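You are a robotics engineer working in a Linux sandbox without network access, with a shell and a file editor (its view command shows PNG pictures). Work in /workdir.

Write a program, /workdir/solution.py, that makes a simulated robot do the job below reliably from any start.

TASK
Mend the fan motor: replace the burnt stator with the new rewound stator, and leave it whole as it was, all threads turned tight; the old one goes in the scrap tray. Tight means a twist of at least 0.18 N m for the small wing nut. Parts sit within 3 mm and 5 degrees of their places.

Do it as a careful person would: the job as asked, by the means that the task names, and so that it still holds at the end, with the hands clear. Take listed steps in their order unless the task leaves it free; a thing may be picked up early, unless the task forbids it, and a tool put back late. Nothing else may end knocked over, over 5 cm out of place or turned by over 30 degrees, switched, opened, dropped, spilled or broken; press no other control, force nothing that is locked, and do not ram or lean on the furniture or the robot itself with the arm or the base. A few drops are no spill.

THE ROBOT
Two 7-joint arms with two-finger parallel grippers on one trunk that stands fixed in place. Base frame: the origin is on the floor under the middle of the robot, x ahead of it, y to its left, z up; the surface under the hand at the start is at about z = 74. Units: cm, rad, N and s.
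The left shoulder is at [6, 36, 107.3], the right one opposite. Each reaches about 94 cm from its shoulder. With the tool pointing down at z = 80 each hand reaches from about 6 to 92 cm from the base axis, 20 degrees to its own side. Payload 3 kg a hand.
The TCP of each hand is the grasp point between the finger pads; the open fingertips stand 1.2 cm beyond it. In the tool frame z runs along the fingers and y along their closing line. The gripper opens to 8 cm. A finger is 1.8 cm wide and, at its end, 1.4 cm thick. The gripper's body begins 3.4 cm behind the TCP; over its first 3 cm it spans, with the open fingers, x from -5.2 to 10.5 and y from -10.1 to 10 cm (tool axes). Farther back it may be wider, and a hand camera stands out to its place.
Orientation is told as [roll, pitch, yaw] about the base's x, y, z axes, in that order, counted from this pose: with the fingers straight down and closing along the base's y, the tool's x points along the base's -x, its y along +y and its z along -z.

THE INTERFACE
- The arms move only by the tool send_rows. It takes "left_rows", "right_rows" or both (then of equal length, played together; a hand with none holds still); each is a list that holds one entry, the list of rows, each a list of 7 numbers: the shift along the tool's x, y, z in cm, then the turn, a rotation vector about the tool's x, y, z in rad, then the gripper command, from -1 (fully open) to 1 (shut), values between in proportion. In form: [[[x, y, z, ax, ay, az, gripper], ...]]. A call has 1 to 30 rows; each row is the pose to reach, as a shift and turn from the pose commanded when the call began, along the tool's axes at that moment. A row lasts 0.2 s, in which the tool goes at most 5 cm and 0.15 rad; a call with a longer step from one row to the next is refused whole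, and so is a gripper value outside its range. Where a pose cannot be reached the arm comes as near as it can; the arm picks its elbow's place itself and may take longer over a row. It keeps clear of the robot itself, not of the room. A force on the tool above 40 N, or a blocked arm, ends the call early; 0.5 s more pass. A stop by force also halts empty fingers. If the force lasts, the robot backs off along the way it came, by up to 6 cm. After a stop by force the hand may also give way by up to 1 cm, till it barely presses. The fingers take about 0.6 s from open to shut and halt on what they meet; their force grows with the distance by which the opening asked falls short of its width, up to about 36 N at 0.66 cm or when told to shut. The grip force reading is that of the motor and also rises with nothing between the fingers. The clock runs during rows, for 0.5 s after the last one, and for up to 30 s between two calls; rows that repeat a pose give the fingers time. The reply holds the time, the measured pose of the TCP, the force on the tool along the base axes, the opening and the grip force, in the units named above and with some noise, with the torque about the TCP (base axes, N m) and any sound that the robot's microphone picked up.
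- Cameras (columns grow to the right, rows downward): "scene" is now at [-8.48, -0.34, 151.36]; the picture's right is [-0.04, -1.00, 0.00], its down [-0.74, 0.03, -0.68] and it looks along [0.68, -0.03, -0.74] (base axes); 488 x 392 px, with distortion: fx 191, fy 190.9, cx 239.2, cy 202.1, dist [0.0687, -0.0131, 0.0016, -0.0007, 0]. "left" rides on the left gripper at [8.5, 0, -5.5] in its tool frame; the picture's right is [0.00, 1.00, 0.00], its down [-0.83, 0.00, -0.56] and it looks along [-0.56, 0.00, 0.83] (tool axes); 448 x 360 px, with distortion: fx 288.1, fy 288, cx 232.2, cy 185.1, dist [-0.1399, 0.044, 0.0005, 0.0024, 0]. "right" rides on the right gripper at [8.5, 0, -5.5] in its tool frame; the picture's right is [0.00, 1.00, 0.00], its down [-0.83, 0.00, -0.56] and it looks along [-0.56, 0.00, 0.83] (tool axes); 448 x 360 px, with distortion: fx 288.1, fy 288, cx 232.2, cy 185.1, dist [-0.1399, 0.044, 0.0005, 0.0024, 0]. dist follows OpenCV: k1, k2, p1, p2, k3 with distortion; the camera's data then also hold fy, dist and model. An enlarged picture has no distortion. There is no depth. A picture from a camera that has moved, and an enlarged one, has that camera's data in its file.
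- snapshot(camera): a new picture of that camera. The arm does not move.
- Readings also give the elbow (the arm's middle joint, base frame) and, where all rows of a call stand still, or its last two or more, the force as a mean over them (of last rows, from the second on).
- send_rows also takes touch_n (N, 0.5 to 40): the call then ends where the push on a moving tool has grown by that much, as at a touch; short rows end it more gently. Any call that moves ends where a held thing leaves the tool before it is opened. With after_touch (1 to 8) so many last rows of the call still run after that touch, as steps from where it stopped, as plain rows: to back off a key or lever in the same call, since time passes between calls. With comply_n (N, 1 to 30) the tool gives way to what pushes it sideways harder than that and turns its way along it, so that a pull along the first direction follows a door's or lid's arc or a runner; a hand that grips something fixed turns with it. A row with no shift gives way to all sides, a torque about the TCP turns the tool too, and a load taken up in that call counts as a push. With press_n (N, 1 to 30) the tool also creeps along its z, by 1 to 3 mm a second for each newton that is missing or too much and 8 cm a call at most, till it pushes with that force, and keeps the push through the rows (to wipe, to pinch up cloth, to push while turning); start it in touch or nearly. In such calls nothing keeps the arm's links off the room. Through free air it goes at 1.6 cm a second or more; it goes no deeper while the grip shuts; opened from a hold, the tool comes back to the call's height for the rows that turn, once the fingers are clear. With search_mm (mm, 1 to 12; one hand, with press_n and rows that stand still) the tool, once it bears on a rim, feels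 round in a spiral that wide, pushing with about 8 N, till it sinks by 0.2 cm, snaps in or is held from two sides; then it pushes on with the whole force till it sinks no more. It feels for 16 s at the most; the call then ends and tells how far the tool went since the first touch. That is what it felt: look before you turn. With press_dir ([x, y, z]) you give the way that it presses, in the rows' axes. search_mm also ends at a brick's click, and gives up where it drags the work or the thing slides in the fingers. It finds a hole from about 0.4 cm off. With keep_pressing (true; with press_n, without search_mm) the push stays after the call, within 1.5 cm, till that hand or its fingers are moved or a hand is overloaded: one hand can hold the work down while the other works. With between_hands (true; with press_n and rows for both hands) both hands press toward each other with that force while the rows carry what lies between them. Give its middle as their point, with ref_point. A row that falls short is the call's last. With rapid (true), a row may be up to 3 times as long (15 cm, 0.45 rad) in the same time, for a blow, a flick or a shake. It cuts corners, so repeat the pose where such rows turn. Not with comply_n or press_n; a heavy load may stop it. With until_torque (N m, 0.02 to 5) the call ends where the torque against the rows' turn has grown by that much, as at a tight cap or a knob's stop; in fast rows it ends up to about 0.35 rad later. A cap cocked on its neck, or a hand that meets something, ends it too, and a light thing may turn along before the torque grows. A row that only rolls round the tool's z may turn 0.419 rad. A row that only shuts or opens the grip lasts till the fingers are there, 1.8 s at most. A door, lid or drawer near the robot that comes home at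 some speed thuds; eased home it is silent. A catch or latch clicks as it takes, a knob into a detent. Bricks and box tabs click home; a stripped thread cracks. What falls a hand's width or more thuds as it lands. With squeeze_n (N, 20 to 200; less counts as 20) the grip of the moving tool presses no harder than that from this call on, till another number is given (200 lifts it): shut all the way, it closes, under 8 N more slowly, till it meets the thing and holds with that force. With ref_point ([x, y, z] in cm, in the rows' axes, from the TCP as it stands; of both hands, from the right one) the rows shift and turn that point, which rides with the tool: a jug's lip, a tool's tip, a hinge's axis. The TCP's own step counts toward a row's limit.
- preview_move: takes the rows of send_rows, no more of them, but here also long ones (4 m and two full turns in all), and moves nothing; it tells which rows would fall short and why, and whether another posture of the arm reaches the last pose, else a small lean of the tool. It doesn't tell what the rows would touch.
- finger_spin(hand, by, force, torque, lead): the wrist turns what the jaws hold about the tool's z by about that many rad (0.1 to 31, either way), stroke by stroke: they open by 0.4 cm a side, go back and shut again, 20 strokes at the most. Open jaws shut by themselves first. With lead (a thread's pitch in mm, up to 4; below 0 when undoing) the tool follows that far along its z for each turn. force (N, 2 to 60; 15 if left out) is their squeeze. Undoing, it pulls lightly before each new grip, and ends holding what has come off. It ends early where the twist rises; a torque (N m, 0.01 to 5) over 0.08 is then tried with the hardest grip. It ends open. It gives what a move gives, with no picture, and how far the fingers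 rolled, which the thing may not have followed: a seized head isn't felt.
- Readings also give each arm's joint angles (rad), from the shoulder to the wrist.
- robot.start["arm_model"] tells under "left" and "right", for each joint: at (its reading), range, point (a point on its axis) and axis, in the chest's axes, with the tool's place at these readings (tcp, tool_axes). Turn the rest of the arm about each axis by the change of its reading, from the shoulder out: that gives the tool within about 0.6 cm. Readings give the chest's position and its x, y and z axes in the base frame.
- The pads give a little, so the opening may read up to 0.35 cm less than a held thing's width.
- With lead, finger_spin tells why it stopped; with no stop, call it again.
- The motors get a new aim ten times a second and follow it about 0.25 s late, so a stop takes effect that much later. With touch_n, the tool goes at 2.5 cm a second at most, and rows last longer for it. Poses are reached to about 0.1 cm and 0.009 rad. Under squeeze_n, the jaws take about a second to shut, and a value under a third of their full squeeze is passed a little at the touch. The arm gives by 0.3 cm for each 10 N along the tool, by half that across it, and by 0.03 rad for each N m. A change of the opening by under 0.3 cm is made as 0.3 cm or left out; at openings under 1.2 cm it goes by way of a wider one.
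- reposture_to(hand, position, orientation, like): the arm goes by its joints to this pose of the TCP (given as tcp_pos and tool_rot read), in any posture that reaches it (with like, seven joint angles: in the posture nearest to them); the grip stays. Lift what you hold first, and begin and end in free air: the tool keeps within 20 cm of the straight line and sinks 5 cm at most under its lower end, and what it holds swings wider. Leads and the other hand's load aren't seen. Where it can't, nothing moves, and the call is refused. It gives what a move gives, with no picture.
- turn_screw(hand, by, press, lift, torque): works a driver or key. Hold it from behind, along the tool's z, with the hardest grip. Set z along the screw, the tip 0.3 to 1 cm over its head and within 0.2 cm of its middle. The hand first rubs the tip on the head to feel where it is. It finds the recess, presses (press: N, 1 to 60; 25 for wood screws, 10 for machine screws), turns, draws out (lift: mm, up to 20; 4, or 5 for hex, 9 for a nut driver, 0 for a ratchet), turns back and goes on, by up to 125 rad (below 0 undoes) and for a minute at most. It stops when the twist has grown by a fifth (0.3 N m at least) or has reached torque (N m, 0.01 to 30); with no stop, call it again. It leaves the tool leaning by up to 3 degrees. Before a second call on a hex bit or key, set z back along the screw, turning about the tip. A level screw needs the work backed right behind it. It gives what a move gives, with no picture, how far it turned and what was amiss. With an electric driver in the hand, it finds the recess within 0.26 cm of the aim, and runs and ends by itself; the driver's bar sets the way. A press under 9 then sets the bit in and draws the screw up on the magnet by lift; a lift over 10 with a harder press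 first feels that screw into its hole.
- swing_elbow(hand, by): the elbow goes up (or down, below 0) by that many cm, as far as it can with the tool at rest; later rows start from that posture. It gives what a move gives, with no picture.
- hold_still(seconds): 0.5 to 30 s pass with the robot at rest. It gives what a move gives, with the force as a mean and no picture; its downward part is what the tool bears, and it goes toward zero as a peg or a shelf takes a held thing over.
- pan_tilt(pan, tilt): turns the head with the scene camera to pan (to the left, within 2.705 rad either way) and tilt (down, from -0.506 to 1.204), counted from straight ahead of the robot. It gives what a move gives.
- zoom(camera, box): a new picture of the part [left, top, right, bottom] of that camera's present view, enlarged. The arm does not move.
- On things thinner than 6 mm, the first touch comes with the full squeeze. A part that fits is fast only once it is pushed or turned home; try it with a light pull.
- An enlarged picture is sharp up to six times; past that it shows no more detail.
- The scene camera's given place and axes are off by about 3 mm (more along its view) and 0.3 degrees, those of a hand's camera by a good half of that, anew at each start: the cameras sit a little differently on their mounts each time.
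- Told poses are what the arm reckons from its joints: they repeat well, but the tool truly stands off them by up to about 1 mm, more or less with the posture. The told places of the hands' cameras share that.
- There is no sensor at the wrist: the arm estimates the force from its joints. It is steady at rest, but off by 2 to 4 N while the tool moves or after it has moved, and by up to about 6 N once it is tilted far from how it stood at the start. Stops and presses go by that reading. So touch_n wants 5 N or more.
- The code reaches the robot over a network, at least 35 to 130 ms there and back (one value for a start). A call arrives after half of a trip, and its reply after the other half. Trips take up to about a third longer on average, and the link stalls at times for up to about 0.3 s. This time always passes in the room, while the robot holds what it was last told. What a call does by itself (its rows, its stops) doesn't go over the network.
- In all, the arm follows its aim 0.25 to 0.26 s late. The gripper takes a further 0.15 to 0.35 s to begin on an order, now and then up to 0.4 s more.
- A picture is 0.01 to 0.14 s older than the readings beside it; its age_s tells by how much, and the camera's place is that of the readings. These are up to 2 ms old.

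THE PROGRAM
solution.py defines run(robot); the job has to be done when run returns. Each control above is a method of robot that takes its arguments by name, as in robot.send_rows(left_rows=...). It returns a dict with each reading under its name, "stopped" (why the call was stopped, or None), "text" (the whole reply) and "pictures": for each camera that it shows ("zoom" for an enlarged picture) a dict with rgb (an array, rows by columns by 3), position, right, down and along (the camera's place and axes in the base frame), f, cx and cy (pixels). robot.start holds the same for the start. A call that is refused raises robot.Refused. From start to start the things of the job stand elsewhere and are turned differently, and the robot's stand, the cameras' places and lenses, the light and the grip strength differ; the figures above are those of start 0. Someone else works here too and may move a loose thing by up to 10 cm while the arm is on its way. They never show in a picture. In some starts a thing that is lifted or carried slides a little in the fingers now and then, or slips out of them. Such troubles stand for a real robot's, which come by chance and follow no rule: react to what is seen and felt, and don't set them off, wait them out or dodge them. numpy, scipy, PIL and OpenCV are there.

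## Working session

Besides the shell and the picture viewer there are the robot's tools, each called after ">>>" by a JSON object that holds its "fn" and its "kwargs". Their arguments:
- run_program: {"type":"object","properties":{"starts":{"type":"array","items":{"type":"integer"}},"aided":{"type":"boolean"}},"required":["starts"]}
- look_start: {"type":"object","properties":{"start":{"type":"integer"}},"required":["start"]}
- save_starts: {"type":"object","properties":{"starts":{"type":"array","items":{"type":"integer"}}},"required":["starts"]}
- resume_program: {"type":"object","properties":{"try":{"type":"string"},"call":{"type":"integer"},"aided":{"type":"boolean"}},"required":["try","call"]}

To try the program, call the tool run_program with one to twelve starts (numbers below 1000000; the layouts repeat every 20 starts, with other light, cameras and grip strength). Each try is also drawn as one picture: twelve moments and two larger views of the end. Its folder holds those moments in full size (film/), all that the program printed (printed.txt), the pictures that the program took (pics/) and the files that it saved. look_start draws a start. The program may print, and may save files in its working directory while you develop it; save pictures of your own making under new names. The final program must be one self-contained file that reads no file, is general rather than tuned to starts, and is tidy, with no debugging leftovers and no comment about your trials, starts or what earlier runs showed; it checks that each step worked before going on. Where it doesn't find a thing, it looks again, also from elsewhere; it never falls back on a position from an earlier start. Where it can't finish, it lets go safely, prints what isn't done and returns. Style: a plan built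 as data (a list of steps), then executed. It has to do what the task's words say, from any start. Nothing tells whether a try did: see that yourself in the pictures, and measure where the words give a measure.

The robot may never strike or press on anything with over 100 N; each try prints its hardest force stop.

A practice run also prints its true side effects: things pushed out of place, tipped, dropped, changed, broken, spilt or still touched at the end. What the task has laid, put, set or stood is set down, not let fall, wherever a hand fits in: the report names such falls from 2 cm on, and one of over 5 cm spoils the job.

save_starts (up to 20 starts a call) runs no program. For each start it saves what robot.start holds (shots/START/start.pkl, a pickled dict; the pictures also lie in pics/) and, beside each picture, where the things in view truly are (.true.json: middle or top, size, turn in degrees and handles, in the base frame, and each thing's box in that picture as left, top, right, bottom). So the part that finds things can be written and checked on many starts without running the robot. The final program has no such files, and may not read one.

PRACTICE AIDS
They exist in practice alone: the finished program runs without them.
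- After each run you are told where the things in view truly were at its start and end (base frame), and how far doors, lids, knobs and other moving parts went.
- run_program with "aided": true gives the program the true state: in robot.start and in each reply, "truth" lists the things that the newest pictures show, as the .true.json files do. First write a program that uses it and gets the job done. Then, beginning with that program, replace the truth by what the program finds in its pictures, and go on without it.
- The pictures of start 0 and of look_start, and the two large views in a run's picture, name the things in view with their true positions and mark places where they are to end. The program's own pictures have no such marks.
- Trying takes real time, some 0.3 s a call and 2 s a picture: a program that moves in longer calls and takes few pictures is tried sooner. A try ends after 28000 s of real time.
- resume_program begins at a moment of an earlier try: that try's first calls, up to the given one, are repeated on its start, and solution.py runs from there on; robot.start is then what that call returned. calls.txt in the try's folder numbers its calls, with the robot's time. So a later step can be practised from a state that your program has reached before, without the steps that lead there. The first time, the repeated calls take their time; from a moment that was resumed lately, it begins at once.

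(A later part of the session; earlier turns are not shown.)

```bash
cd /workdir; sed -n 1,420p src/d_job.py
```

```text
# ---------------------------------------------------------------- the bench

MARGINS = (2.0, 1.2, 0.6, 0.2)
HEAVIEST = 18    # N: more than any one part weighs
STATIONS = ((0, 0), None, (-8, 20), (-8, -20), (14, 8), (-14, 0))


class Bench:
    """Knows where the things are, and moves the hands among them."""

    def __init__(self, robot):
        self.link = Link(robot)
        self.arms = [Arm(self.link, 'left'), Arm(self.link, 'right')]
        self.eyes = {arm: Camera(self.link, arm.side, arm) for arm in self.arms}
        self.head = Camera(self.link, 'scene')
        self.table = 74.0
        self.room = None    # for each cell of AREA, its distance from the bench's edge
        self.things = {}
        self.places = {}    # where the parts belong, in the housing's frame
        self.knocks = []    # where a hand has met something
        self.searches = 0
        self.used = deque(maxlen=6)    # the latest poses in which a fallen thing was taken or let go

    # ---- where things are

    @property
    def housing(self):
        return self.things['housing']

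    def add(self, name, kind, pose, mounted=False):
        self.things[name] = Thing(name, kind, pose, mounted)
        return self.things[name]

    def others(self, thing):
        for arm in self.arms:
            if arm.load:
                arm.load.pose = arm.pose @ arm.hold.inv()
        return [other for other in self.things.values() if other is not thing]

    def terrain(self, margin, without=(), floor=-1.0, berth=0.0, trim=0.0):
        """The things that no hand holds, with the margin round each.

        Loose parts get a further berth. Things that are known only roughly are trimmed.
        """
        left_out = [*without, *(arm.load for arm in self.arms)]
        return Terrain({thing: margin + berth * (thing.name in self.places and not thing.mounted) - trim * (thing.kind not in OUTLINES)
                        for thing in self.things.values() if thing not in left_out}, self.table + floor)

    def place_of(self, thing):
        return self.housing.pose @ self.places[thing.name]

    def note(self, thing, pose, spread):
        """Notes where a thing is. With nothing but the mat under it, it does not stand aslant."""
        free = self.terrain(0.5, [thing]).under(pose @ thing.underside()).max() < self.table
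        thing.pose, thing.spread = levelled(thing.kind, pose, free * 20 * DEG), spread

    def measure(self, arm, thing, spread=None):
        """Measures the thing with that hand's camera. Tells whether it is seen."""
        others = self.others(thing)
        pose = self.eyes[arm].measure(thing.kind, thing.pose, spread or thing.spread, others)
        if pose:
            self.note(thing, pose, RESTING)
        return bool(pose)

    def see_load(self, arm):
        """Measures how the thing sits in the fingers, farther afield while it does not fit well. Tells whether it is seen."""
        thing, others = arm.load, self.others(arm.load)
        least = OUTLINES[thing.kind].least
        best, guess = least, thing.pose
        for spread in (HELD, SLID, SWUNG):
            score, pose = self.eyes[arm].fit(thing.kind, guess, spread, others)
            if score > best:
                best, thing.pose = score + 0.03, pose
            if best > least + 0.12:
                break
        arm.take(thing)
        return best > least

    def check_load(self, arm):
        if not self.see_load(arm):
            raise Trouble(f'the {arm.load.name} is not seen in the fingers')

    def move_motor(self, point, yaw):
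        shift = upright(level(point) + up(self.table), yaw) @ upright(self.housing.pose.p, self.housing.pose.yaw).inv()
        for thing in self.things.values():
            if thing.mounted:
                thing.pose = shift @ thing.pose

    def see_motor(self, arm, spread=CREPT):
        """Measures the motor, which may creep in its cradle, by its cover or else by its housing."""
        part = self.things['cover'] if self.things['cover'].mounted else self.housing
        pose = self.eyes[arm].measure(part.kind, self.place_of(part), spread, self.others(part))
        if not pose:
            raise Trouble('the motor is not seen')
        self.move_motor(pose.p, pose.yaw)

    def inspect(self, thing, spread=None):
        """Measures a thing from above, or looks for it."""
        for _ in range(3):
            if self.measure(self.look_over(thing.pose.p, 27), thing, spread):
                return
            self.find(thing)
        raise Trouble(f'the {thing.name} is not seen from above')

    # ---- searching

    def look_over(self, point, height):
        """Brings a free hand's camera over the point, or as near as it gets. Tells the arm."""
        for arm in sorted(self.arms, key=lambda arm: norm(arm.shoulder - point)):
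            x, y = np.clip(point[0], 36, 70), np.clip(point[1] * arm.sign + 4, -12, 50) * arm.sign
            pose = hand_pose((x, y, self.table + height), arm.sign * 90 * DEG, 40 * DEG)
            if not arm.load and self.reaches(arm, [pose]):
                self.travel(arm, pose, 8)
                return arm
        raise Trouble('no hand can look there')

    def oddities(self, camera, known):
        """The camera's view of the bench, and the cells that show neither the mat nor a known thing."""
        view = camera.look(AREA[::20, ::20].reshape(-1, 3) + up(self.table))
        shown, mat = bare_mat(view, AREA + up(self.table))
        if self.room is None:
            self.room = bench_of(mat)
        odd = shown & ~mat & (self.room > 1.5)
        screens = [(t.pose, [(x, y, radius, -2, top) for x, y, radius, top in t.shape.columns]) for t in known]
        odd[odd] = ~screened(AREA[odd] + up(self.table), view.pose.p, screens + view.screens, 0.55)
        return view, odd

    def nooks(self, thing, spacing):
        """Points on and close round the things near this one's last place, each at the height of what is there."""
        floors = cv2.morphologyEx(self.terrain(0, [thing], 0).under(AREA), cv2.MORPH_OPEN, np.ones((9, 9)))
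        near = (self.terrain(4.5, [thing], 0).under(AREA) > self.table + 0.1) & (norm(AREA - level(thing.pose.p)) < 17)
        step = round(spacing / GRID)
        return (AREA + floors[..., None] * up(1))[::step, ::step][near[::step, ::step]]

    def sightings(self, camera, thing, support):
        """Scored poses in which the camera sees such a thing: on the open mat, in its place, and on or by other things."""
        others, extent = self.others(thing), OUTLINES[thing.kind].extent
        reach, rests = 0.6 * extent + 1.5, thing.shape.rests if thing.name in self.places else (0,)
        view, odd = self.oddities(camera, [other for other in others if other.kind in OUTLINES])

        def spotted(points, count):
            points = sorted(filter(view.shows, points), key=lambda point: norm(level(point - thing.pose.p)))
            return (camera.spot(thing.kind, point, reach, rests, self.table, self.room, others) for point in points[:count])

        blots = blobs(odd, 0.45 * extent, reach)
        yield from spotted([view.ground(view.project(point + up(self.table)), self.table + support) for point in blots], 8)
        if thing.name in self.places:
            way, floor = (thing.shape.entry - thing.shape.seat) / 2, (thing.pose @ OUTLINES[thing.kind].points)[:, 2].min()
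            yield camera.fit(thing.kind, self.place_of(thing).moved(up(way)), Spread(max(extent / 2, 0.8), way + 0.5, 12, 180), others)
            yield from spotted([level(thing.pose.p) + up(max(floor, self.table)), *self.nooks(thing, max(1.2 * reach, 4.8))], 30)

    def lookouts(self, thing, camera):
        """That camera as it stands, then cameras over the thing's last place, in the head and round about. No two searches look alike."""
        if camera:
            yield camera
        self.searches += 1
        point = thing.pose.p + 4 * toward(2.4 * self.searches)
        for station in STATIONS:
            if station is None:
                self.clear_hands()
            yield self.eyes[self.look_over(point + (*station, 0), 30)] if station else self.head

    def may_lie(self, thing, pose):
        """Whether the thing can be there: not where its twin is, and on the bench if it is big and has fallen over."""
        outline, twins = OUTLINES[thing.kind], [other.pose for other in self.others(thing) if other.kind == thing.kind]
        if not outline.small and pose.tilt > 75 * DEG and abs((pose @ outline.points)[:, 2].min() - self.table) > 1.5:
            return False
        return all(norm(level(pose @ outline.middle - twin @ outline.middle)) > 0.8 * outline.extent for twin in twins)

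    def find(self, thing, camera=None, support=0.0):
        """Looks for the thing. A faint likeness of a part counts only once other views have shown no better one."""
        outline = OUTLINES[thing.kind]
        best, pose, doubt = outline.least, None, 0.1 * (thing.name in self.places)
        for camera in self.lookouts(thing, camera):
            for score, option in self.sightings(camera, thing, support):
                if score > best and self.may_lie(thing, option):
                    best, pose = score, option
                if best > outline.least + 0.2 - doubt / 2:
                    break
            if pose and best > outline.least + doubt:
                return self.note_find(thing, pose)
            doubt = max(doubt - 0.05, 0)
        raise Trouble(f'the {thing.name} is not to be seen')

    def note_find(self, thing, pose):
        period = OUTLINES[thing.kind].period
        if pose.tilt < 30 * DEG and period:
            pose = pose @ upright(up(0), wrap(pose.yaw, thing.pose.yaw, period) - pose.yaw)
        self.note(thing, pose, ROUGH)
        if thing.name in self.places:
            thing.mounted = norm(level(pose.p - self.place_of(thing).p)) < 0.6 and pose.tilt < 20 * DEG

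    # ---- moving about

    def other(self, arm):
        return self.arms[arm is self.arms[0]]

    def travel(self, arm, goal, opening=None):
        """Goes to the goal, no higher over the things than it has to."""
        if goal is not arm.home:
            self.rest(self.other(arm))
        points, headroom = hand_points(max(arm.width, opening or 0)), 2.2
        if arm.load:
            points = np.vstack([points, arm.hold.inv() @ arm.load.underside()])
            headroom = 1.2 + arm.load.shape.radius * np.sin(arm.load.pose.tilt)    # a tilted load may swing down
        terrain = self.terrain(1.2, berth=0 if arm.load else 6)
        route = arm.route(arm.pose, goal)
        need = np.array([pose.p[2] + terrain.overlap(pose @ points) + headroom for pose in route])
        apart = abs(np.arange(len(route))[:, None] - np.arange(len(route)))
        heights = (need - 0.8 * np.maximum(apart - 4, 0)).max(1)
        route = [pose.moved(up(max(height - pose.p[2], 0))) for pose, height in zip(route, heights)]
        if route[0].p[2] > arm.pose.p[2] + 0.3:
            arm.go(route[0], 2.5)
        if opening is not None:
            arm.opening = opening
        arm.follow(route[2:-1:2] + route[-1:], 3.5)
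        if route[-1].p[2] > goal.p[2] + 0.1 and goal is not arm.home:
            arm.go(goal, 1.5)

    def rest(self, arm):
        if norm(level(arm.pose.p - arm.home.p)) > 3 or arm.pose.p[2] < arm.home.p[2] - 3 or arm.pose.gap(arm.home)[1] > 0.2:
            self.travel(arm, arm.home)
            arm.unwind()

    def clear_hands(self):
        for arm in self.arms:
            self.rest(arm)

    def reaches(self, arm, poses):
        self.rest(self.other(arm))
        if abs(arm.joints[2]) > 1.6 and not arm.load:
            self.rest(arm)
        return arm.reaches(poses)

    def effort(self, arm, pose):
        """How awkward the pose is for the arm."""
        leaning = pose.R[2, 2] > -0.87 and pose.R[2, 0] > 0
        yaw = arm.yaw_of(pose) * arm.sign / DEG
        awkward = abs(yaw - 90) / 45 if leaning else abs(yaw + 30) / 135
        stretch = norm(level(pose.p - arm.shoulder))
        if abs(yaw + 50) > 174 or stretch > 80 or pose.p[1] * arm.sign < -28:
            return np.inf
        if awkward > 1.01:
            awkward = 2.5 if -0.97 < pose.R[2, 2] < -0.75 else np.inf
        wrist = pose @ up(-21)
        cramped, far_out = max(32 - norm(level(wrist - arm.shoulder)), 0), max(abs(wrist[1]) - 52, 0)
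        return awkward ** 2 + stretch / 30 + cramped / 2 + far_out / 4

    def grips(self, thing):
        """Ways to hold the thing: arms, with tool poses in the thing's own frame."""
        shape = thing.shape
        yaws = shape.grip_yaws or np.arange(0, 360, 10) * DEG - thing.pose.yaw
        return [(arm, hand_pose(shape.grip, yaw, shape.lean)) for arm in self.arms for yaw in yaws]

    def crowding(self, thing):
        """A function that rates a pose of the hand, opened for that thing, by how near it comes to the other things.

        Over the motor's axis the shaft does not count: there the hand leans so as to pass close by it.
        """
        hand, shafts = hand_points(thing.shape.opening), [other for other in self.others(thing) if other.kind == 'stator' and other.mounted]
        aside, on_axis = ([self.terrain(margin, [thing, *more]) for margin in MARGINS] for more in ([], shafts))

        def rate(pose):
            terrains = on_axis if norm(level(pose.p - self.housing.pose.p)) < 0.8 and pose.R[2, 0] > 0.6 else aside
            return next((0.3 * k * k for k, terrain in enumerate(terrains) if terrain.clearance(pose, hand) > MARGINS[k] / 2), np.inf)

        return rate

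    def choose(self, thing, targets, ways):
        """An arm, a hold and one of the targets, with room for the hand at both ends. None if there is no such way."""
        crowding, options, best = self.crowding(thing), [], []
        for arm, hold in ways:
            start = 0 if arm.load else self.effort(arm, thing.pose @ hold) + crowding(thing.pose @ hold)
            if start < np.inf:
                options += [(start + cost + self.effort(arm, target @ hold), arm, hold, target) for cost, target in targets]
        for cost, arm, hold, target in sorted(options, key=first):
            if cost >= (best[-1][0] if len(best) == 80 else np.inf):
                break
            best = sorted(best + [(cost + crowding(target @ hold), arm, hold, target)], key=first)[:80]
        for cost, arm, hold, target in best[:3] + best[3::6]:
            source, goal = thing.pose @ hold, target @ hold
            if cost < np.inf and self.reaches(arm, [source.moved(up(8)), source, source.moved(up(8)), goal.moved(up(8)), goal]):
                return arm, hold, target
        return None

    def free_points(self, thing):
        """Points on the mat with their costs, which grow with the way from the motor and near the edge and other things."""
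        radius = thing.shape.radius
        heights = self.terrain(0, [thing]).under(AREA) - self.table
        to_any, to_tall = (depth_within(heights < height) for height in (0, 4.5))
        costs = norm(AREA - level(self.place_of(thing).p)) / 20
        to_knocks = [(norm(AREA - level(point)), 14) for point in self.knocks]
        for distance, wanted in ((self.room, 16), (to_any - radius, 7), (to_tall, 12), *to_knocks):
            costs += (np.maximum(wanted - distance, 0) / 5) ** 2
        usable = (to_any > radius + 1.2) & (self.room > radius + 1)
        usable, costs, points = (grid[::7, ::7] for grid in (usable, costs, AREA + up(self.table)))
        return sorted(zip(costs[usable], points[usable]), key=first)[:120]

    def spots(self, thing):
        return [(cost + abs(turn) / 3, upright(point, thing.pose.yaw + turn))
                for cost, point in self.free_points(thing) for turn in np.arange(-90, 91, 30) * DEG]

    def seats(self, thing):
        """The place where the thing is to end, in each of the turns that it may have there."""
        place = upright(self.things['tray'].pose.p + up(0.4)) if thing.name == 'burnt stator' else self.place_of(thing)
        turns = [0.0] if thing.kind in ('cover', 'capacitor') else np.arange(-180, 180, 15) * DEG
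        return [(0.0, place.turned(turn)) for turn in turns]

    # ---- taking and setting down

    def hover(self, thing):
        """How far over its hold a thing is looked at."""
        if thing.mounted and thing.shape.lean:
            return self.table + 18.5 - thing.pose.p[2] - thing.shape.grip[2]
        return {'nut': 4.5, 'cover': 9.0}.get(thing.kind, 6.5)

    def look_down_on(self, arm, thing, hold):
        """Hovers over the hold and measures the thing from there. Tells whether it lies as was thought."""
        before = thing.pose
        self.travel(arm, (thing.pose @ hold).moved(up(self.hover(thing))), thing.shape.opening)
        if not self.measure(arm, thing):
            self.find(thing, self.eyes[arm])
            return False
        far, bent = before.gap(thing.pose)
        return far < 1.2 and bent < 10 * DEG

    def way_for(self, thing, targets):
        """An arm, a hold and one of the targets. A thing that lies badly for that is first set right."""
        for _ in range(6):
            way = thing.pose.tilt < 40 * DEG and self.choose(thing, targets(thing), self.grips(thing))
            if way:
                return way
            if not thing.mounted:
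                self.set_right(thing)
        raise Trouble(f'no hand has room to move the {thing.name}')

    def approach(self, thing, targets):
        """Brings a hand over the thing, ready to take it to one of the targets."""
        for _ in range(4):
            arm, hold, target = self.way_for(thing, targets)
            if self.look_down_on(arm, thing, hold):
                return arm, hold, target
        raise Trouble(f'the {thing.name} does not lie ready to be taken')

    def grasp(self, arm, thing, hold):
        def pose():
            held = thing.pose @ hold
            return hand_pose(held.p, held.yaw, thing.shape.lean) if thing.pose.tilt < 6 * DEG else held

        touched = arm.go(pose().moved(up(2.2)), 0.5, touch_n=12)
        if not (touched or thing.mounted or self.measure(arm, thing)):
            self.find(thing)
            raise Trouble(f'the {thing.name} was no longer under the hand')
        if touched or arm.follow([pose().moved(up(2.2)), pose().moved(up(0.25))], 0.5, touch_n=12):
            raise Trouble(f'the fingers met something at the {thing.name}')
        self.shut_on(arm, thing, pose())

    def shut_on(self, arm, thing, pose, any_width=False):
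        arm.settle(pose, 0.07)
        arm.set_fingers(0)
        if not (self.grips_now(arm, thing) or any_width and arm.width > 0.15):
            raise Trouble(f'the fingers missed the {thing.name}')
        arm.take(thing)

    def grips_now(self, arm, thing):
        return abs(arm.width - thing.shape.grip_width) < 0.3

    def lift(self, arm):
        """Draws the load straight up, off whatever it sits on."""
        thing, start = arm.load, arm.pose
        clear = self.table + thing.shape.entry + 0.8 - (start @ arm.hold.inv()).p[2] if thing.mounted else 3.0
        if arm.go(start.moved(up(0.8)), 0.3, touch_n=12 if thing.kind == 'nut' else 35):
            self.let_go(arm)
            raise Trouble(f'the {thing.name} does not come free')
        arm.go(start.moved(up(max(clear, 1.5))), 1.2)
        if arm.force[2] < -HEAVIEST:
            self.touch_down(arm, start)
            self.let_go(arm)
            raise Trouble(f'something came up with the {thing.name}')
        thing.mounted = False

    def pick_up(self, arm, thing, hold):
        self.grasp(arm, thing, hold)
        self.lift(arm)
        self.check_load(arm)

    def release(self, arm):
        """Lets the load go and rises. Tells whether it is seen where it was left."""
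        thing = arm.load
        thing.pose, arm.load = arm.pose @ arm.hold.inv(), None
        arm.set_fingers(thing.shape.opening)
        arm.shift(up(self.hover(thing)))
        return self.measure(arm, thing)

    def touch_down(self, arm, goal):
        """Lowers the hand to the goal, or till it is sure to bear on something."""
        for newtons in (6, 9, 12):
            arm.go(goal.moved(up(-0.6)), 0.2, touch_n=newtons)
            if arm.pose.p[2] < goal.p[2] + 0.35:
                return

    def set_down(self, arm, target):
        thing = arm.load
        self.travel(arm, (target @ arm.hold).moved(up(1.5)))
        seen = self.see_load(arm)
        goal = target @ arm.hold
        goal = goal.moved(up(max(self.table + tip_depth(goal) - goal.p[2], 0)))
        arm.go(goal.moved(up(0.8)), 0.7)
        self.touch_down(arm, goal)
        if seen and arm.pose.p[2] > goal.p[2] + 0.7:
            raise Knock(f'the {thing.name} met something on its way down', arm.pose.p)
        if not self.release(arm):
            self.find(thing, self.eyes[arm])

    def target_for_load(self, arm, targets):
        way = self.choose(arm.load, targets(arm.load), [(arm, arm.hold)])
        return way and way[2]

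    def lay_aside(self, arm):
        target = arm.load.pose.tilt < 20 * DEG and self.target_for_load(arm, self.spots)
```

```bash
cd /workdir; sed -n 420,760p src/d_job.py
```

```text
        target = arm.load.pose.tilt < 20 * DEG and self.target_for_load(arm, self.spots)
        if not target:
            return self.tip_up(arm)
        self.set_down(arm, target)

    # ---- a thing that has fallen over, or lies too close to another

    def first_with_room(self, thing, options):
        """Of options (cost, arm, tool pose, opening), the best for which the hand has room and reach. Those used lately are left out."""
        options, tried = sorted((option for option in options if option[0] < np.inf), key=first), list(self.used)
        for terrain in (self.terrain(0.2, [thing], 0.15, trim=trim) for trim in (0, 1.2, 2.4)):
            for _, arm, pose, opening in options:
                if len(tried) > 40 or any(arm is other and norm(pose.p - old.p) < 2 and pose.gap(old)[1] < 17 * DEG for other, old in tried):
                    continue
                if terrain.clearance(pose, hand_points(opening)) > 0:
                    if self.reaches(arm, [pose.moved(up(8)), pose]):
                        return arm, pose, opening
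                    tried.append((arm, pose))
        self.used.clear()
        raise Trouble(f'no hand has room to set the {thing.name} right')

    def rim_grips(self, stator):
        """Holds across the top of a fallen stator's disc. They serve only to carry it to where there is room at its shaft."""
        upward = level(stator.pose.R[2]) / norm(level(stator.pose.R[2]))
        for arm, across in product(self.arms, (up(1), up(-1))):
            pose = stator.pose @ Pose(up(2.2) + 3.9 * upward, np.array([np.cross(upward, across), across, -upward]).T)
            yield 40 + self.effort(arm, pose), arm, pose, 7.0

    def odd_grips(self, thing):
        """Holds with a level closing line, down to what the thing lies on. Those cost least in which it can best be stood up."""
        points, (wings, _, axis) = thing.pose @ OUTLINES[thing.kind].points, thing.pose.R.T
        waist, floor = thing.pose @ vec(*(thing.shape.waist or thing.shape.grip)), points[:, 2].min()
        across = np.cross(up(1), axis) if abs(axis[2]) < 0.9 else wings
        if thing.kind == 'stator' and thing.pose.tilt > 75 * DEG:
            yield from self.rim_grips(thing)
        for turn, lean, aside in product(np.arange(0, 360, 15) * DEG, np.arange(-30, 50, 10) * DEG, np.arange(-2, 2.1, 0.4)):
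            yaw = np.arctan2(across[1], across[0]) + turn
            pose = hand_pose(waist + aside * toward(yaw), yaw, lean)
            pose = pose.moved(up(max(floor + tip_depth(pose) + 0.05 - waist[2], 0)))
            (x, y, z), (off, _, ahead) = (pose.inv() @ points).T, pose.inv() @ waist
            y, between_pads = y[(abs(x) < 1.1) & (z < TIP)], (abs(x) < 0.7) & (z < TIP - 0.2)
            in_palm = (z < np.where(abs(x) < 3, -3, -4)) & (x > -5.8)
            if between_pads.sum() > min(0.08 * len(points), 15) and np.ptp(y) < 6.8 and not in_palm.any():
                pose = pose.moved(pose.R[:, 1] * (y.min() + y.max()) / 2)
                top = pose.R.T @ axis
                lean_back = np.clip(np.arctan2(top[0], -top[2]), -30 * DEG, 50 * DEG)
                tilt_left = np.arccos(np.clip(top @ (np.sin(lean_back), 0, -np.cos(lean_back)), -1, np.cos(15 * DEG)))
                cost = 10 * tilt_left + 2 * abs(lean) + 6 * abs(top[1]) + abs(np.sin(2 * turn)) + 3 * abs(off) + 3 * max(ahead - 0.7, 0)
                for arm in self.arms:
                    yield cost + self.effort(arm, pose), arm, pose, np.ptp(y) + 1.2

    def set_right(self, thing):
        """Takes the thing any way that there is room for, and stands it on a free spot."""
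        arm, pose, _ = self.first_with_room(thing, self.odd_grips(thing))
        if not self.look_down_on(arm, thing, thing.pose.inv() @ pose):
            return
        arm, pose, opening = self.first_with_room(thing, self.odd_grips(thing))
        self.used.append((arm, pose))
        self.travel(arm, pose.moved(up(self.hover(thing))), opening)
        arm.go(pose.moved(up(2.2)), 0.5, touch_n=12)
        arm.settle(pose.moved(up(2.0)), 0.07)
        if pose.p[2] - tip_depth(pose) < self.table + 0.3:
            self.touch_down(arm, pose)
            arm.ease()
        else:
            arm.go(pose, 0.3, touch_n=8)
        self.shut_on(arm, thing, arm.pose, any_width=True)
        self.lift(arm)
        self.see_load(arm)
        self.tip_up(arm)

    def tip_up(self, arm):
        """Sets the load down as nearly upright as the hand can lean, on a free spot from which it can go to its seat."""
        thing, crowding, options = arm.load, self.crowding(arm.load), []

        def rating(hand, pose):
            effort = self.effort(hand, pose)
            return effort + crowding(pose) if effort < 9 else np.inf

        onward = [(hand, hold) for hand, hold in self.grips(thing)[::1 if thing.shape.grip_yaws else 3]
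                  if any(rating(hand, seat @ hold) < np.inf for _, seat in self.seats(thing))]
        for (cost, point), yaw in product(self.free_points(thing)[:90:3], np.arange(-135, 136, 45) * DEG):
            poses = [hand_pose(point, yaw, lean * DEG) for lean in range(-40, 61, 5)]
            lying = [pose @ arm.hold.inv() for pose in poses]
            standing = upright(point, min(lying, key=lambda pose: pose.tilt).yaw)
            by_hand = [min([9, *(rating(hand, standing @ hold) for hand, hold in onward if hand is either)]) for either in self.arms]
            cost += min(by_hand) + max(by_hand) / 4
            for pose, turned in zip(poses, lying):
                pose = pose.moved(up(max(point[2] - (turned @ OUTLINES[thing.kind].points)[:, 2].min(), tip_depth(pose))))
                options.append((cost + 12 * max(turned.tilt, 8 * DEG) + abs(pose.R[2, 0]) + self.effort(arm, pose), arm, pose, arm.width + 1.5))
        _, goal, opening = self.first_with_room(thing, options)
        self.used.append((arm, goal))
        self.travel(arm, goal.moved(up(2)))
        if thing.kind == 'nut':    # pressed down aslant, it would swing over between its wing tips
            arm.go(goal.moved(up(0.2)), 0.2, touch_n=12)
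        else:
            self.touch_down(arm, goal)
        thing.pose, arm.load = arm.pose @ arm.hold.inv(), None
        arm.set_fingers(min(opening, 8))
        arm.shift(up(6))
        arm.set_fingers(8)
        self.find(thing, self.eyes[arm])

    # ---- after a mishap

    def let_go(self, arm):
        """Opens the fingers a little and draws the hand up."""
        if arm.load:
            arm.load.pose, arm.load = arm.pose @ arm.hold.inv(), None
        arm.ease()
        arm.set_fingers(min(arm.width + 1.5, 8))
        arm.shift(up(3), slack=4)

    def free_hands(self):
        """Sets down what is held, and tells what was lost."""
        lost = []
        for arm in self.arms:
            thing = arm.load
            if thing and arm.width < 0.12:
                lost.append(thing)
            elif thing and not (thing.kind == 'bearing' and thing.mounted and thing.pose.p[2] < self.table + thing.shape.entry - 0.3):
                self.lift(arm)
                self.lay_aside(arm)
            if arm.pose.gap(arm.home)[0] > 3:
                self.let_go(arm)
        return lost

    def recover(self, trouble):
        """Frees the hands and finds what they have lost. After a knock, looks whether a tall part near it has been moved."""
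        knocked = isinstance(trouble, Knock)
        if knocked:
            self.knocks.append(trouble.point)
        for thing in self.free_hands():
            self.find(thing)
            if thing.name == 'burnt stator':
                self.inspect(self.things['tray'], FLAT)
        for thing in self.things.values() if knocked else ():
            if thing.kind in ('capacitor', 'cover', 'stator') and not thing.mounted and norm(level(thing.pose.p - trouble.point)) < 25:
                self.inspect(thing)


# ---------------------------------------------------------------- the job

NUTS = ('first nut', 'second nut', 'third nut')
SWING, RUN_UP = 95 * DEG, 24 * DEG
CRANK_GAP, CRANK_HEIGHT = 1.2, 1.9
DEEP_GRIP = 1.05


class Job(Bench):
    def __init__(self, robot):
        super().__init__(robot)
        self.turns = dict.fromkeys(NUTS, 0.0)    # how far each nut is off its seat

    # ---- looking round

    def prepare(self):
        for arm in self.arms:
            self.eyes[arm].calibrate()
            arm.shift(up(max(arm.home.p[2] - arm.pose.p[2], 0)))
        self.clear_hands()

    def discover(self, name, kind, support):
        """Finds a thing that has not been seen yet, resting that high over the bench."""
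        thing = Thing(name, kind, upright((55, 0, self.table)))
        self.things.pop(name, None)
        self.clear_hands()
        self.find(thing, self.head, support)
        return self.add(name, kind, upright(level(thing.pose.p) + up(self.table + support), thing.pose.yaw))

    def survey_motor(self):
        self.things, self.places = {'leaflet': self.things['leaflet']}, {}
        cover = self.discover('cover', 'cover', SHAPES['cover'].seat)
        arm = self.look_over(cover.pose.p, 23)
        if not self.measure(arm, cover, Spread(2.5, 2.0, 1, 60)):
            raise Trouble('the cover is not seen from above')
        self.table = cover.pose.p[2] - cover.shape.seat
        motor = upright(level(cover.pose.p) + up(self.table), wrap(cover.pose.yaw, 0, 120 * DEG))
        parts = {'housing': 'housing', 'burnt stator': 'stator', 'bearing': 'bearing', 'thrust ring': 'ring', 'cover': 'cover',
                 'capacitor': 'capacitor', **dict.fromkeys(NUTS, 'nut')}
        for name, kind in parts.items():
            aside = STUD_RADIUS * toward(STUD_ANGLES[NUTS.index(name)]) if kind == 'nut' else 0
            self.places[name] = upright(aside + up(SHAPES[kind].seat))
            self.add(name, kind, motor @ self.places[name], True).spread = RESTING
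        capacitor = self.things['capacitor']
        guesses = [capacitor.pose.turned(turn * DEG) for turn in range(0, 360, 30)]
        score, capacitor.pose = max((self.eyes[arm].fit('capacitor', guess, RESTING, self.others(capacitor)) for guess in guesses), key=first)
        if score < OUTLINES['capacitor'].least:
            raise Trouble('the capacitor is not seen')

    def survey_bench(self):
        self.places.pop('rewound stator', None)
        tray, stator = self.discover('tray', 'tray', 0.0), self.discover('rewound stator', 'stator', 1.0)
        self.inspect(tray, FLAT)
        self.inspect(stator)
        if stator.pose.p[2] > self.table + 0.9:
            self.add('block', 'block', upright(level(stator.pose.p) + up(self.table)))
        self.clear_hands()
        self.places['rewound stator'] = self.places['burnt stator']
        for number, point in enumerate(blobs(self.oddities(self.head, self.others(None))[1], 4, 2)):
            self.add(f'lump {number}', 'lump', upright(point + up(self.table)))

    def note_turn(self, name):
        """Notes from close by which way a part points, so as to put it back the same way."""
        thing = self.things[name]
        self.approach(thing, self.spots)
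        self.places[name] = upright(self.places[name].p, thing.pose.yaw - self.housing.pose.yaw)

    # ---- the wing nuts

    def nut_hand(self, nut):
        """An arm, and the yaw at which its fingers close along the rim of the cover at that stud."""
        place = self.place_of(nut)
        outward = np.arctan2(*(place.p - self.housing.pose.p)[1::-1])
        options = []
        for arm in self.arms:
            for middle in (outward, outward + np.pi):
                poses = [self.wrench_pose(place, middle + turn) for turn in (0, -SWING, SWING)]
                efforts = [self.effort(arm, pose) for pose in poses]
                if max(efforts) < np.inf and abs(arm.yaw_of(poses[0]) - arm.middle_yaw) + SWING + RUN_UP < np.pi:
                    options.append((efforts[0] / 4 + norm(level(place.p - arm.shoulder)) / 10, arm, middle, poses))
        for _, arm, middle, poses in sorted(options, key=first):
            if self.reaches(arm, poses):
                return arm, middle
        raise Trouble(f'no hand can work the {nut.name}')

    def see_stud(self, arm, nut, kind, guess, spread, others):
        """Measures a nut or its bare stud, and learns from it how the motor is turned."""
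        pose = self.eyes[arm].measure(kind, guess, spread, others)
        if pose:
            motor = self.housing.pose
            self.move_motor(motor.p, motor.yaw + np.cross(self.place_of(nut).p - motor.p, pose.p - motor.p)[2] / STUD_RADIUS ** 2)
        return pose

    def see_nut(self, arm, nut, middle):
        """Measures a nut on its stud, from a side that shows its wings, and tells how high it sits."""
        heading, turns = nut.pose.yaw, self.turns[nut.name]
        for yaw in sorted(middle + vec(0, -55, 55) * DEG, key=lambda yaw: max(abs(np.cos(yaw - heading)), 0.6)):
            self.travel(arm, hand_pose(self.place_of(nut).p + up(6.2), yaw), nut.shape.opening)
            self.see_motor(arm, SHIFTED)
            pose = self.see_stud(arm, nut, 'nut', upright(self.place_of(nut).p + up(PITCH * turns), heading), SPUN, self.others(nut))
            if pose:
                nut.pose = pose
                self.turns[nut.name] = min(turns + wrap(pose.yaw - heading, 0, np.pi) / (2 * np.pi), THREAD) if turns else 0.0
                return pose.p[2] - self.table
        expected = self.place_of(nut).p
        self.see_motor(self.look_over(self.housing.pose.p, 23), TURNED)
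        if norm(self.place_of(nut).p - expected) < 0.7:
            self.find(nut)
        raise Trouble(f'the {nut.name} is not seen on its stud')

    def crank(self, arm, nut, yaw, angle):
        """Runs the nut along its thread, with the shut fingers circling the stud behind a wing."""
        way, stud = np.sign(angle), nut.pose.p
        wing = wrap(nut.pose.yaw, 0, np.pi)
        start, end = wing - way * 90 * DEG, wing + angle - way * 60 * DEG
        path = []
        for phase in np.linspace(start, end, int(abs(end - start) / (30 * DEG)) + 2):
            radii = np.linspace(1, 3.2, 111)
            beyond = np.maximum(radii[:, None] * abs(toward(phase - yaw))[:2] - (0.9, 1.4), 0)
            radius = radii[np.argmax(norm(beyond) >= CRANK_GAP)]
            rise = NUT_SEAT + PITCH * np.clip(self.turns[nut.name] + (phase - start) / (2 * np.pi), 0, THREAD)
            path.append(hand_pose(level(stud) + radius * toward(phase) + up(self.table + rise + CRANK_HEIGHT), yaw))
        arm.opening = 0
        arm.go(path[0].moved(up(4.5)))
        arm.go(path[0], 1.2)
        self.turns[nut.name] = min(self.turns[nut.name] + angle / (2 * np.pi), THREAD)
        nut.pose = upright(level(stud) + up(path[-1].p[2] - CRANK_HEIGHT), wing + angle)
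        arm.follow(path[1:] + [path[-1], path[-1].moved(up(2))])

    def wrench_pose(self, nut_pose, yaw):
        """The fingers flat on the wings, with the hand leaning outward so that it swings over the shaft."""
        outward = level(nut_pose.p - self.housing.pose.p)
        lean = spin(8 * DEG * np.cross(up(1), outward / norm(outward)))
        return Pose(nut_pose.p + up(1.3), lean) @ hand_pose(up(0.85), yaw)

    def wrench(self, name, angle, step, limit=np.inf):
        """Turns the nut in steps, by that angle or till the twist reaches the limit. Tells whether it did reach it."""
        nut, way = self.things[name], np.sign(angle)
        arm, middle = self.nut_hand(nut)
        self.see_nut(arm, nut, middle)
        idle, twists, rest = [], [], abs(angle)
        while rest > 0:
            yaw = wrap(nut.pose.yaw, middle - way * (SWING - 90 * DEG), np.pi)
            grip = self.wrench_pose(nut.pose, yaw)
            if not idle:
                for share in np.linspace(1, 0, 4):
                    pose = self.wrench_pose(nut.pose, yaw + way * share * RUN_UP).moved(up(2 + 1.5 * share))
                    arm.follow(arm.route(arm.pose, pose, 4, 8 * DEG)[1:])
                    idle.append(arm.twist)
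            arm.follow(arm.route(arm.pose, grip, 0.8, 8 * DEG)[1:])
            arm.settle(grip, 0.07)
            arm.set_fingers(0)
            if not 0.15 < arm.width < 1.0:
                raise Trouble(f'the fingers do not lie flat on the {name}')
            stroke = min(rest, SWING - way * (yaw - middle))
            for turn in np.linspace(0, stroke, max(int(np.ceil(stroke / step - 0.01)), 1) + 1)[1:]:
                pose = self.wrench_pose(nut.pose, yaw + way * turn)
                arm.follow(arm.route(arm.pose, pose, 1, 8 * DEG)[1:] + [pose])
                twists.append(-way * (arm.twist - np.mean(idle)))
                tight = twists[-1] > limit + 0.25 or sum(twists[-3:]) > 3 * limit
                if tight:
                    break
            nut.pose = upright(nut.pose.p, yaw + way * turn)
            self.turns[name] += way * turn / (2 * np.pi)
            arm.set_fingers(nut.shape.opening)
            rest = 0 if tight else rest - stroke
        arm.shift(up(2.5))
        return tight

    def slacken(self, name):
        self.wrench(name, 120 * DEG, 60 * DEG)

    def unscrew(self, name):
        nut = self.things[name]
        if not nut.mounted:
            return self.take_off(name)
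        arm, middle = self.nut_hand(nut)
        height = self.see_nut(arm, nut, middle)
        for _ in range(3):
            turns = np.ceil(max(THREAD - self.turns[name], (NUT_FREE - height) / PITCH, 2))
            self.crank(arm, nut, middle, 2 * np.pi * turns + (middle + 78 * DEG - nut.pose.yaw) % np.pi)
            height = self.see_nut(arm, nut, middle)
            yaw = wrap(nut.pose.yaw + 90 * DEG, middle, np.pi)
            if height > NUT_FREE - 0.2 and abs(yaw - middle) < 60 * DEG:
                self.pick_up(arm, nut, nut.pose.inv() @ hand_pose(nut.pose @ vec(*nut.shape.grip), yaw))
                return self.lay_aside(arm)
        raise Trouble(f'the {name} does not come up its stud')

    def start_nut(self, nut, middle):
        """Sets the nut on the end of its stud."""
        def on_stud(_):
            return [(0.0, upright(self.place_of(nut).p + up(NUT_FREE - NUT_SEAT), middle + turn * DEG)) for turn in (-145, 35)]

        arm, hold, target = self.approach(nut, on_stud)
        self.pick_up(arm, nut, hold)
        height = self.table + STUD_TOP + 0.5
        self.travel(arm, upright(level(target.p) + up(height + 2), target.yaw) @ arm.hold)
        self.see_motor(arm, SHIFTED)
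        arm.go(upright(level(self.place_of(nut).p) + up(height + 0.7), target.yaw) @ arm.hold, 1.0)
        stud = self.see_stud(arm, nut, 'stud', self.place_of(nut), Spread(1.0, 0.15, 0.5, 0), [nut])
```

```bash
cd /workdir; sed -n 760,1045p src/d_job.py
```

```text
        stud = self.see_stud(arm, nut, 'stud', self.place_of(nut), Spread(1.0, 0.15, 0.5, 0), [nut])
        if not stud:
            raise Trouble(f'the stud for the {nut.name} is not seen')
        seat = upright(level(stud.p) + up(target.p[2]), target.yaw)
        self.line_up(arm, seat, height)
        nut.mounted, self.turns[nut.name] = True, THREAD
        self.lower_onto(arm, seat, 0.1)
        self.release(arm)

    def screw_on(self, name):
        """Puts the nut on and runs it down onto the cover."""
        nut = self.things[name]
        arm, middle = self.nut_hand(nut)
        if not nut.mounted:
            self.start_nut(nut, middle)
        if self.turns[name] > 1:
            if self.see_nut(arm, nut, middle) > NUT_FREE + 0.25:
                nut.mounted = False
                raise Trouble(f'the {name} does not sit on its stud')
            self.crank(arm, nut, middle, -2 * np.pi * (self.turns[name] - 0.5))
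        self.wrench(name, -2 * np.pi * max(self.turns[name] - 0.03, 0.02), 25 * DEG, 0.2)

    def tighten(self, name):
        if not self.wrench(name, -6 * np.pi, 6 * DEG, 0.3):
            raise Trouble(f'the {name} does not come tight')
        if self.things[name].pose.p[2] > self.table + NUT_SEAT + 0.35:
            raise Trouble(f'the {name} is tight above its seat')

    # ---- the bearing

    def slide(self, arm, bearing, poses, **options):
        """Moves the bearing along the shaft, and sees how far it has followed the fingers."""
        arm.load = None
        try:
            stopped = arm.send(poses, **options)
        except Trouble:
            stopped = True
        if self.grips_now(arm, bearing):
            bearing.pose = upright((arm.pose @ arm.hold.inv()).p, bearing.pose.yaw)
        if not self.measure(arm, bearing, SLIDING):
            raise Trouble('the bearing is not seen on the shaft')
        arm.hold = bearing.pose.inv() @ arm.pose
        return stopped

    def regrip(self, arm, bearing, height):
        arm.ease()
        arm.set_fingers(bearing.shape.opening)
        self.shut_on(arm, bearing, hand_pose(bearing.pose.p + up(height), arm.pose.yaw, LEAN))

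    def stator_hangs(self, arm):
        """Whether the stator has come up with the bearing: as felt, and as seen while the shaft's end is in view."""
        seat = self.place_of(self.things['burnt stator'])
        if abs(arm.force[2]) > 4.5 or not 8 < arm.pose.p[2] - seat.p[2] < SHAFT_TOP:
            return arm.force[2] < -4.5
        pose = self.eyes[arm].measure('shaft', seat, SHAFT, [])
        return not pose or pose.p[2] > seat.p[2] + 0.4

    def draw_up(self, arm, bearing):
        """Works the bearing up with quick twists to and fro, under which it drags with less than the stator's weight."""
        axis, yaw = level(arm.pose.p), arm.pose.yaw
        for _ in range(60):
            start = hand_pose(axis + up(arm.pose.p[2]), yaw, LEAN)
            turns = [12 * DEG, -12 * DEG] * 13 + [0, 0]
            self.slide(arm, bearing, [start.moved(up(0.025 * k)).turned(turn) for k, turn in enumerate(turns)], rapid=True)
            for _ in range(40):
                if not self.stator_hangs(arm):
                    break
                self.slide(arm, bearing, [arm.pose.moved(up(-0.12))])
            if self.grips_now(arm, bearing) and bearing.pose.p[2] > self.table + bearing.shape.entry + 0.3:
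                bearing.mounted = False
                return arm.take(bearing)
            if not self.grips_now(arm, bearing) or arm.hold.p[2] > DEEP_GRIP + 0.4:
                self.regrip(arm, bearing, DEEP_GRIP)
        raise Trouble('the bearing does not come off')

    def pull_off(self, name):
        """Takes the bearing deep between the fingers, from a side that leaves room for twisting between the studs."""
        bearing = self.things[name]
        if not bearing.mounted:
            return self.take_off(name)
        self.see_motor(self.look_over(bearing.pose.p, 21))
        terrain = self.terrain(1.2, [bearing, self.things['burnt stator'], self.housing])
        for arm in sorted(self.arms, key=lambda arm: norm(arm.shoulder - bearing.pose.p)):
            pull = hand_pose(bearing.pose.p + up(DEEP_GRIP), self.housing.pose.yaw + arm.sign * 86 * DEG, LEAN)
            swung = [pull.turned(turn * DEG) for turn in (-12, 0, 12)]
            if all(terrain.overlap(pose @ HAND_BODY) < 0 for pose in swung) and self.reaches(arm, [pull.moved(up(8)), *swung]):
                break
        else:
            raise Trouble('no hand has room at the bearing')
        hold = bearing.pose.inv() @ pull
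        if not self.look_down_on(arm, bearing, hold):
            raise Trouble('the bearing is not where it was')
        self.grasp(arm, bearing, hold)
        self.draw_up(arm, bearing)
        self.lay_aside(arm)

    def start_bearing(self, bearing):
        """Gets the bearing onto the end of the shaft, or a new hold on it where it is on already."""
        if bearing.mounted:
            arm, hold, _ = self.approach(bearing, self.seats)
            self.grasp(arm, bearing, hold)
            return arm
        arm, _ = self.bring_over_seat(bearing)
        top = self.table + bearing.shape.entry
        arm.shift(up(-1.3), 0.25, touch_n=7)
        if (arm.pose @ arm.hold.inv()).p[2] > top - 0.25:
            arm.press(12, 3, search_mm=3)
        self.check_load(arm)
        if bearing.pose.p[2] > top - 0.25:
            raise Trouble('the bearing does not start on the shaft')
        return arm

    def push_on(self, name):
        """Fits the bearing, which drags on the shaft all the way down."""
        bearing = self.things[name]
        arm = self.start_bearing(bearing)
        seat, axis = self.place_of(bearing).p[2], level(arm.pose.p)
        for _ in range(16):
            before = bearing.pose.p[2]
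            goal = Pose(axis + up(arm.pose.p[2] - min(before - seat + 0.7, 1.4)), arm.pose.R)
            stopped = self.slide(arm, bearing, arm.route(arm.pose, goal, 0.4)[1:], touch_n=float(np.clip(28 - arm.force[2], 8, 28)))
            if bearing.pose.p[2] < seat + 0.25 and (stopped or bearing.pose.p[2] > before - 0.1):
                break
            if not self.grips_now(arm, bearing) or arm.hold.p[2] < 1.2:
                self.regrip(arm, bearing, bearing.shape.grip[2])
        arm.ease()
        arm.take(bearing)
        self.leave_seated(arm)

    # ---- the other parts

    def take_off(self, name, gap=5.5):
        """Lays a part aside. One that has come to lie low, and that far from the motor's axis, may stay there."""
        thing = self.things[name]
        away = norm(level(thing.pose.p - self.housing.pose.p)) - thing.shape.radius
        if thing.mounted or away < gap or thing.pose.p[2] > self.table + (7 if OUTLINES[thing.kind].small else 0.8):
            arm, hold, _ = self.approach(thing, self.spots)
            self.pick_up(arm, thing, hold)
            self.lay_aside(arm)

    def move_clear(self, name):
        """Fetches a part that lies close by the motor, while the open motor leaves the most room for that."""
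        self.take_off(name, 13)

    def scrap(self, name):
        stator, tray = self.things[name], self.things['tray']
        arm, hold, target = self.approach(stator, self.seats)
        self.pick_up(arm, stator, hold)
        for _ in range(3):
            self.travel(arm, (target @ arm.hold).moved(up(4.5)))
            if not self.measure(arm, tray, FLAT):
                self.find(tray)
            if norm(level(tray.pose.p - target.p)) < 0.8:
                break
            target = self.target_for_load(arm, self.seats)
            if not target:
                raise Trouble('the hand has no room over the tray')
        self.set_down(arm, target)
        if norm(level(stator.pose.p - tray.pose.p)) > 3.5 or stator.pose.p[2] > self.table + 1.5:
            raise Trouble('the burnt stator is not in the tray')

    def see_axis(self, arm, thing, pose):
        """Measures the bore or the shaft that the thing is to go to, with the hand turned as it will be then."""
        self.travel(arm, Pose(level(pose.p) + up(self.table + 21), pose.R))
        self.see_motor(arm)
        if thing.kind == 'stator':
            return self.housing.pose.p
        shaft = self.eyes[arm].measure('shaft', self.place_of(self.things['rewound stator']), SHAFT, [])
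        if not shaft:
            raise Trouble('the shaft is not seen')
        return shaft @ up(SHAFT_TOP)

    def line_up(self, arm, seat, height):
        """Holds the load upright and right over its seat."""
        for _ in range(3):
            goal = Pose(level(seat.p) + up(height), seat.R) @ arm.hold
            arm.go(goal, 1.0)
            arm.settle(goal)
            self.check_load(arm)
            if norm(level(arm.load.pose.p - seat.p)) < 0.06 and arm.load.pose.gap(seat)[1] < 0.7 * DEG:
                return

    def lower_onto(self, arm, seat, depth):
        """Lowers the load to that height over its seat, feeling for the way in where it meets a rim."""
        for newtons in (10, 12, 16, None):
            short = (arm.pose @ arm.hold.inv()).p[2] - seat.p[2] - depth
            arm.shift(up(-short - 0.25), 0.35, touch_n=7)
            if (arm.pose @ arm.hold.inv()).p[2] < seat.p[2] + depth + 0.2:
                return
            if newtons:
                arm.press(newtons, 3, search_mm=3)
                self.check_load(arm)
        raise Trouble(f'the {arm.load.name} does not go home')

    def bring_over_seat(self, thing):
        arm, hold, target = self.way_for(thing, self.seats)
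        axis = self.see_axis(arm, thing, target @ hold)
        arm, hold, target = self.approach(thing, self.seats)
        self.pick_up(arm, thing, hold)
        seat = upright(level(axis) + up(target.p[2]), target.yaw)
        height = self.table + thing.shape.entry + 0.5
        self.travel(arm, Pose(level(seat.p) + up(height + 0.7), seat.R) @ arm.hold)
        self.line_up(arm, seat, height)
        thing.mounted = True
        return arm, seat

    def leave_seated(self, arm):
        """Lets the load go, and checks that it sits in its place."""
        thing = arm.load
        if not self.release(arm):
            raise Trouble(f'the {thing.name} is not seen in the motor')
        off = thing.pose.p - self.place_of(thing).p
        if abs(off[2]) > 0.3 or norm(level(off)) > 0.5 or thing.pose.tilt > 3 * DEG:
            raise Trouble(f'the {thing.name} does not sit in its place')

    def fit(self, name):
        thing = self.things[name]
        if thing.mounted:
            self.take_off(name)
        arm, seat = self.bring_over_seat(thing)
        self.lower_onto(arm, seat, 0)
        self.leave_seated(arm)

    def lower_loads(self):
        """Sets whatever is still held straight down."""
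        for arm in self.arms:
            if arm.load:
                arm.shift(up(self.table - arm.pose.p[2]), 0.5, touch_n=10)
                self.let_go(arm)


# ---------------------------------------------------------------- the plan

PLAN = [
    (Job.prepare,),
    (Job.discover, 'leaflet', 'leaflet', 0.0),
    (Job.survey_motor,),
    (Job.survey_bench,),
    (Job.note_turn, 'capacitor'),
    (Job.take_off, 'capacitor'),
    *[(Job.slacken, NUTS[k]) for k in (1, 0, 2)],
    *[(Job.unscrew, NUTS[k]) for k in (2, 0, 1)],
    (Job.take_off, 'cover'),
    (Job.take_off, 'thrust ring'),
    (Job.pull_off, 'bearing'),
    (Job.scrap, 'burnt stator'),
    (Job.fit, 'rewound stator'),
    (Job.push_on, 'bearing'),
    (Job.fit, 'thrust ring'),
    *[(Job.move_clear, name) for name in (*NUTS, 'capacitor')],
    (Job.fit, 'cover'),
    *[(Job.screw_on, NUTS[k]) for k in (1, 0, 2)],
    *[(Job.tighten, NUTS[k]) for k in (2, 0, 1, 1, 0, 2)],
    (Job.fit, 'capacitor'),
    (Job.clear_hands,),
]
STAND_DOWN = [(Job.free_hands,), (Job.lower_loads,), (Job.clear_hands,)]


def title(step):
    return ' '.join([step[0].__name__.replace('_', ' '), *step[1:2]])


def attempt(job, step, tries=9):
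    last = None
    for _ in range(tries):
        try:
            if last:
                job.recover(last)
            step[0](job, *step[1:])
            return True
        except (Trouble, ValueError, IndexError, cv2.error) as trouble:
            print(f'{title(step)}: {trouble}')
            last = trouble
    return False


def run(robot):
    job = Job(robot)
    for number, step in enumerate(PLAN):
        if not attempt(job, step):
            for last_step in STAND_DOWN:
                attempt(job, last_step, 1)
            print('Not done: ' + '; '.join(title(step) for step in PLAN[number:]))
            return
        print(f'done: {title(step)}')
```

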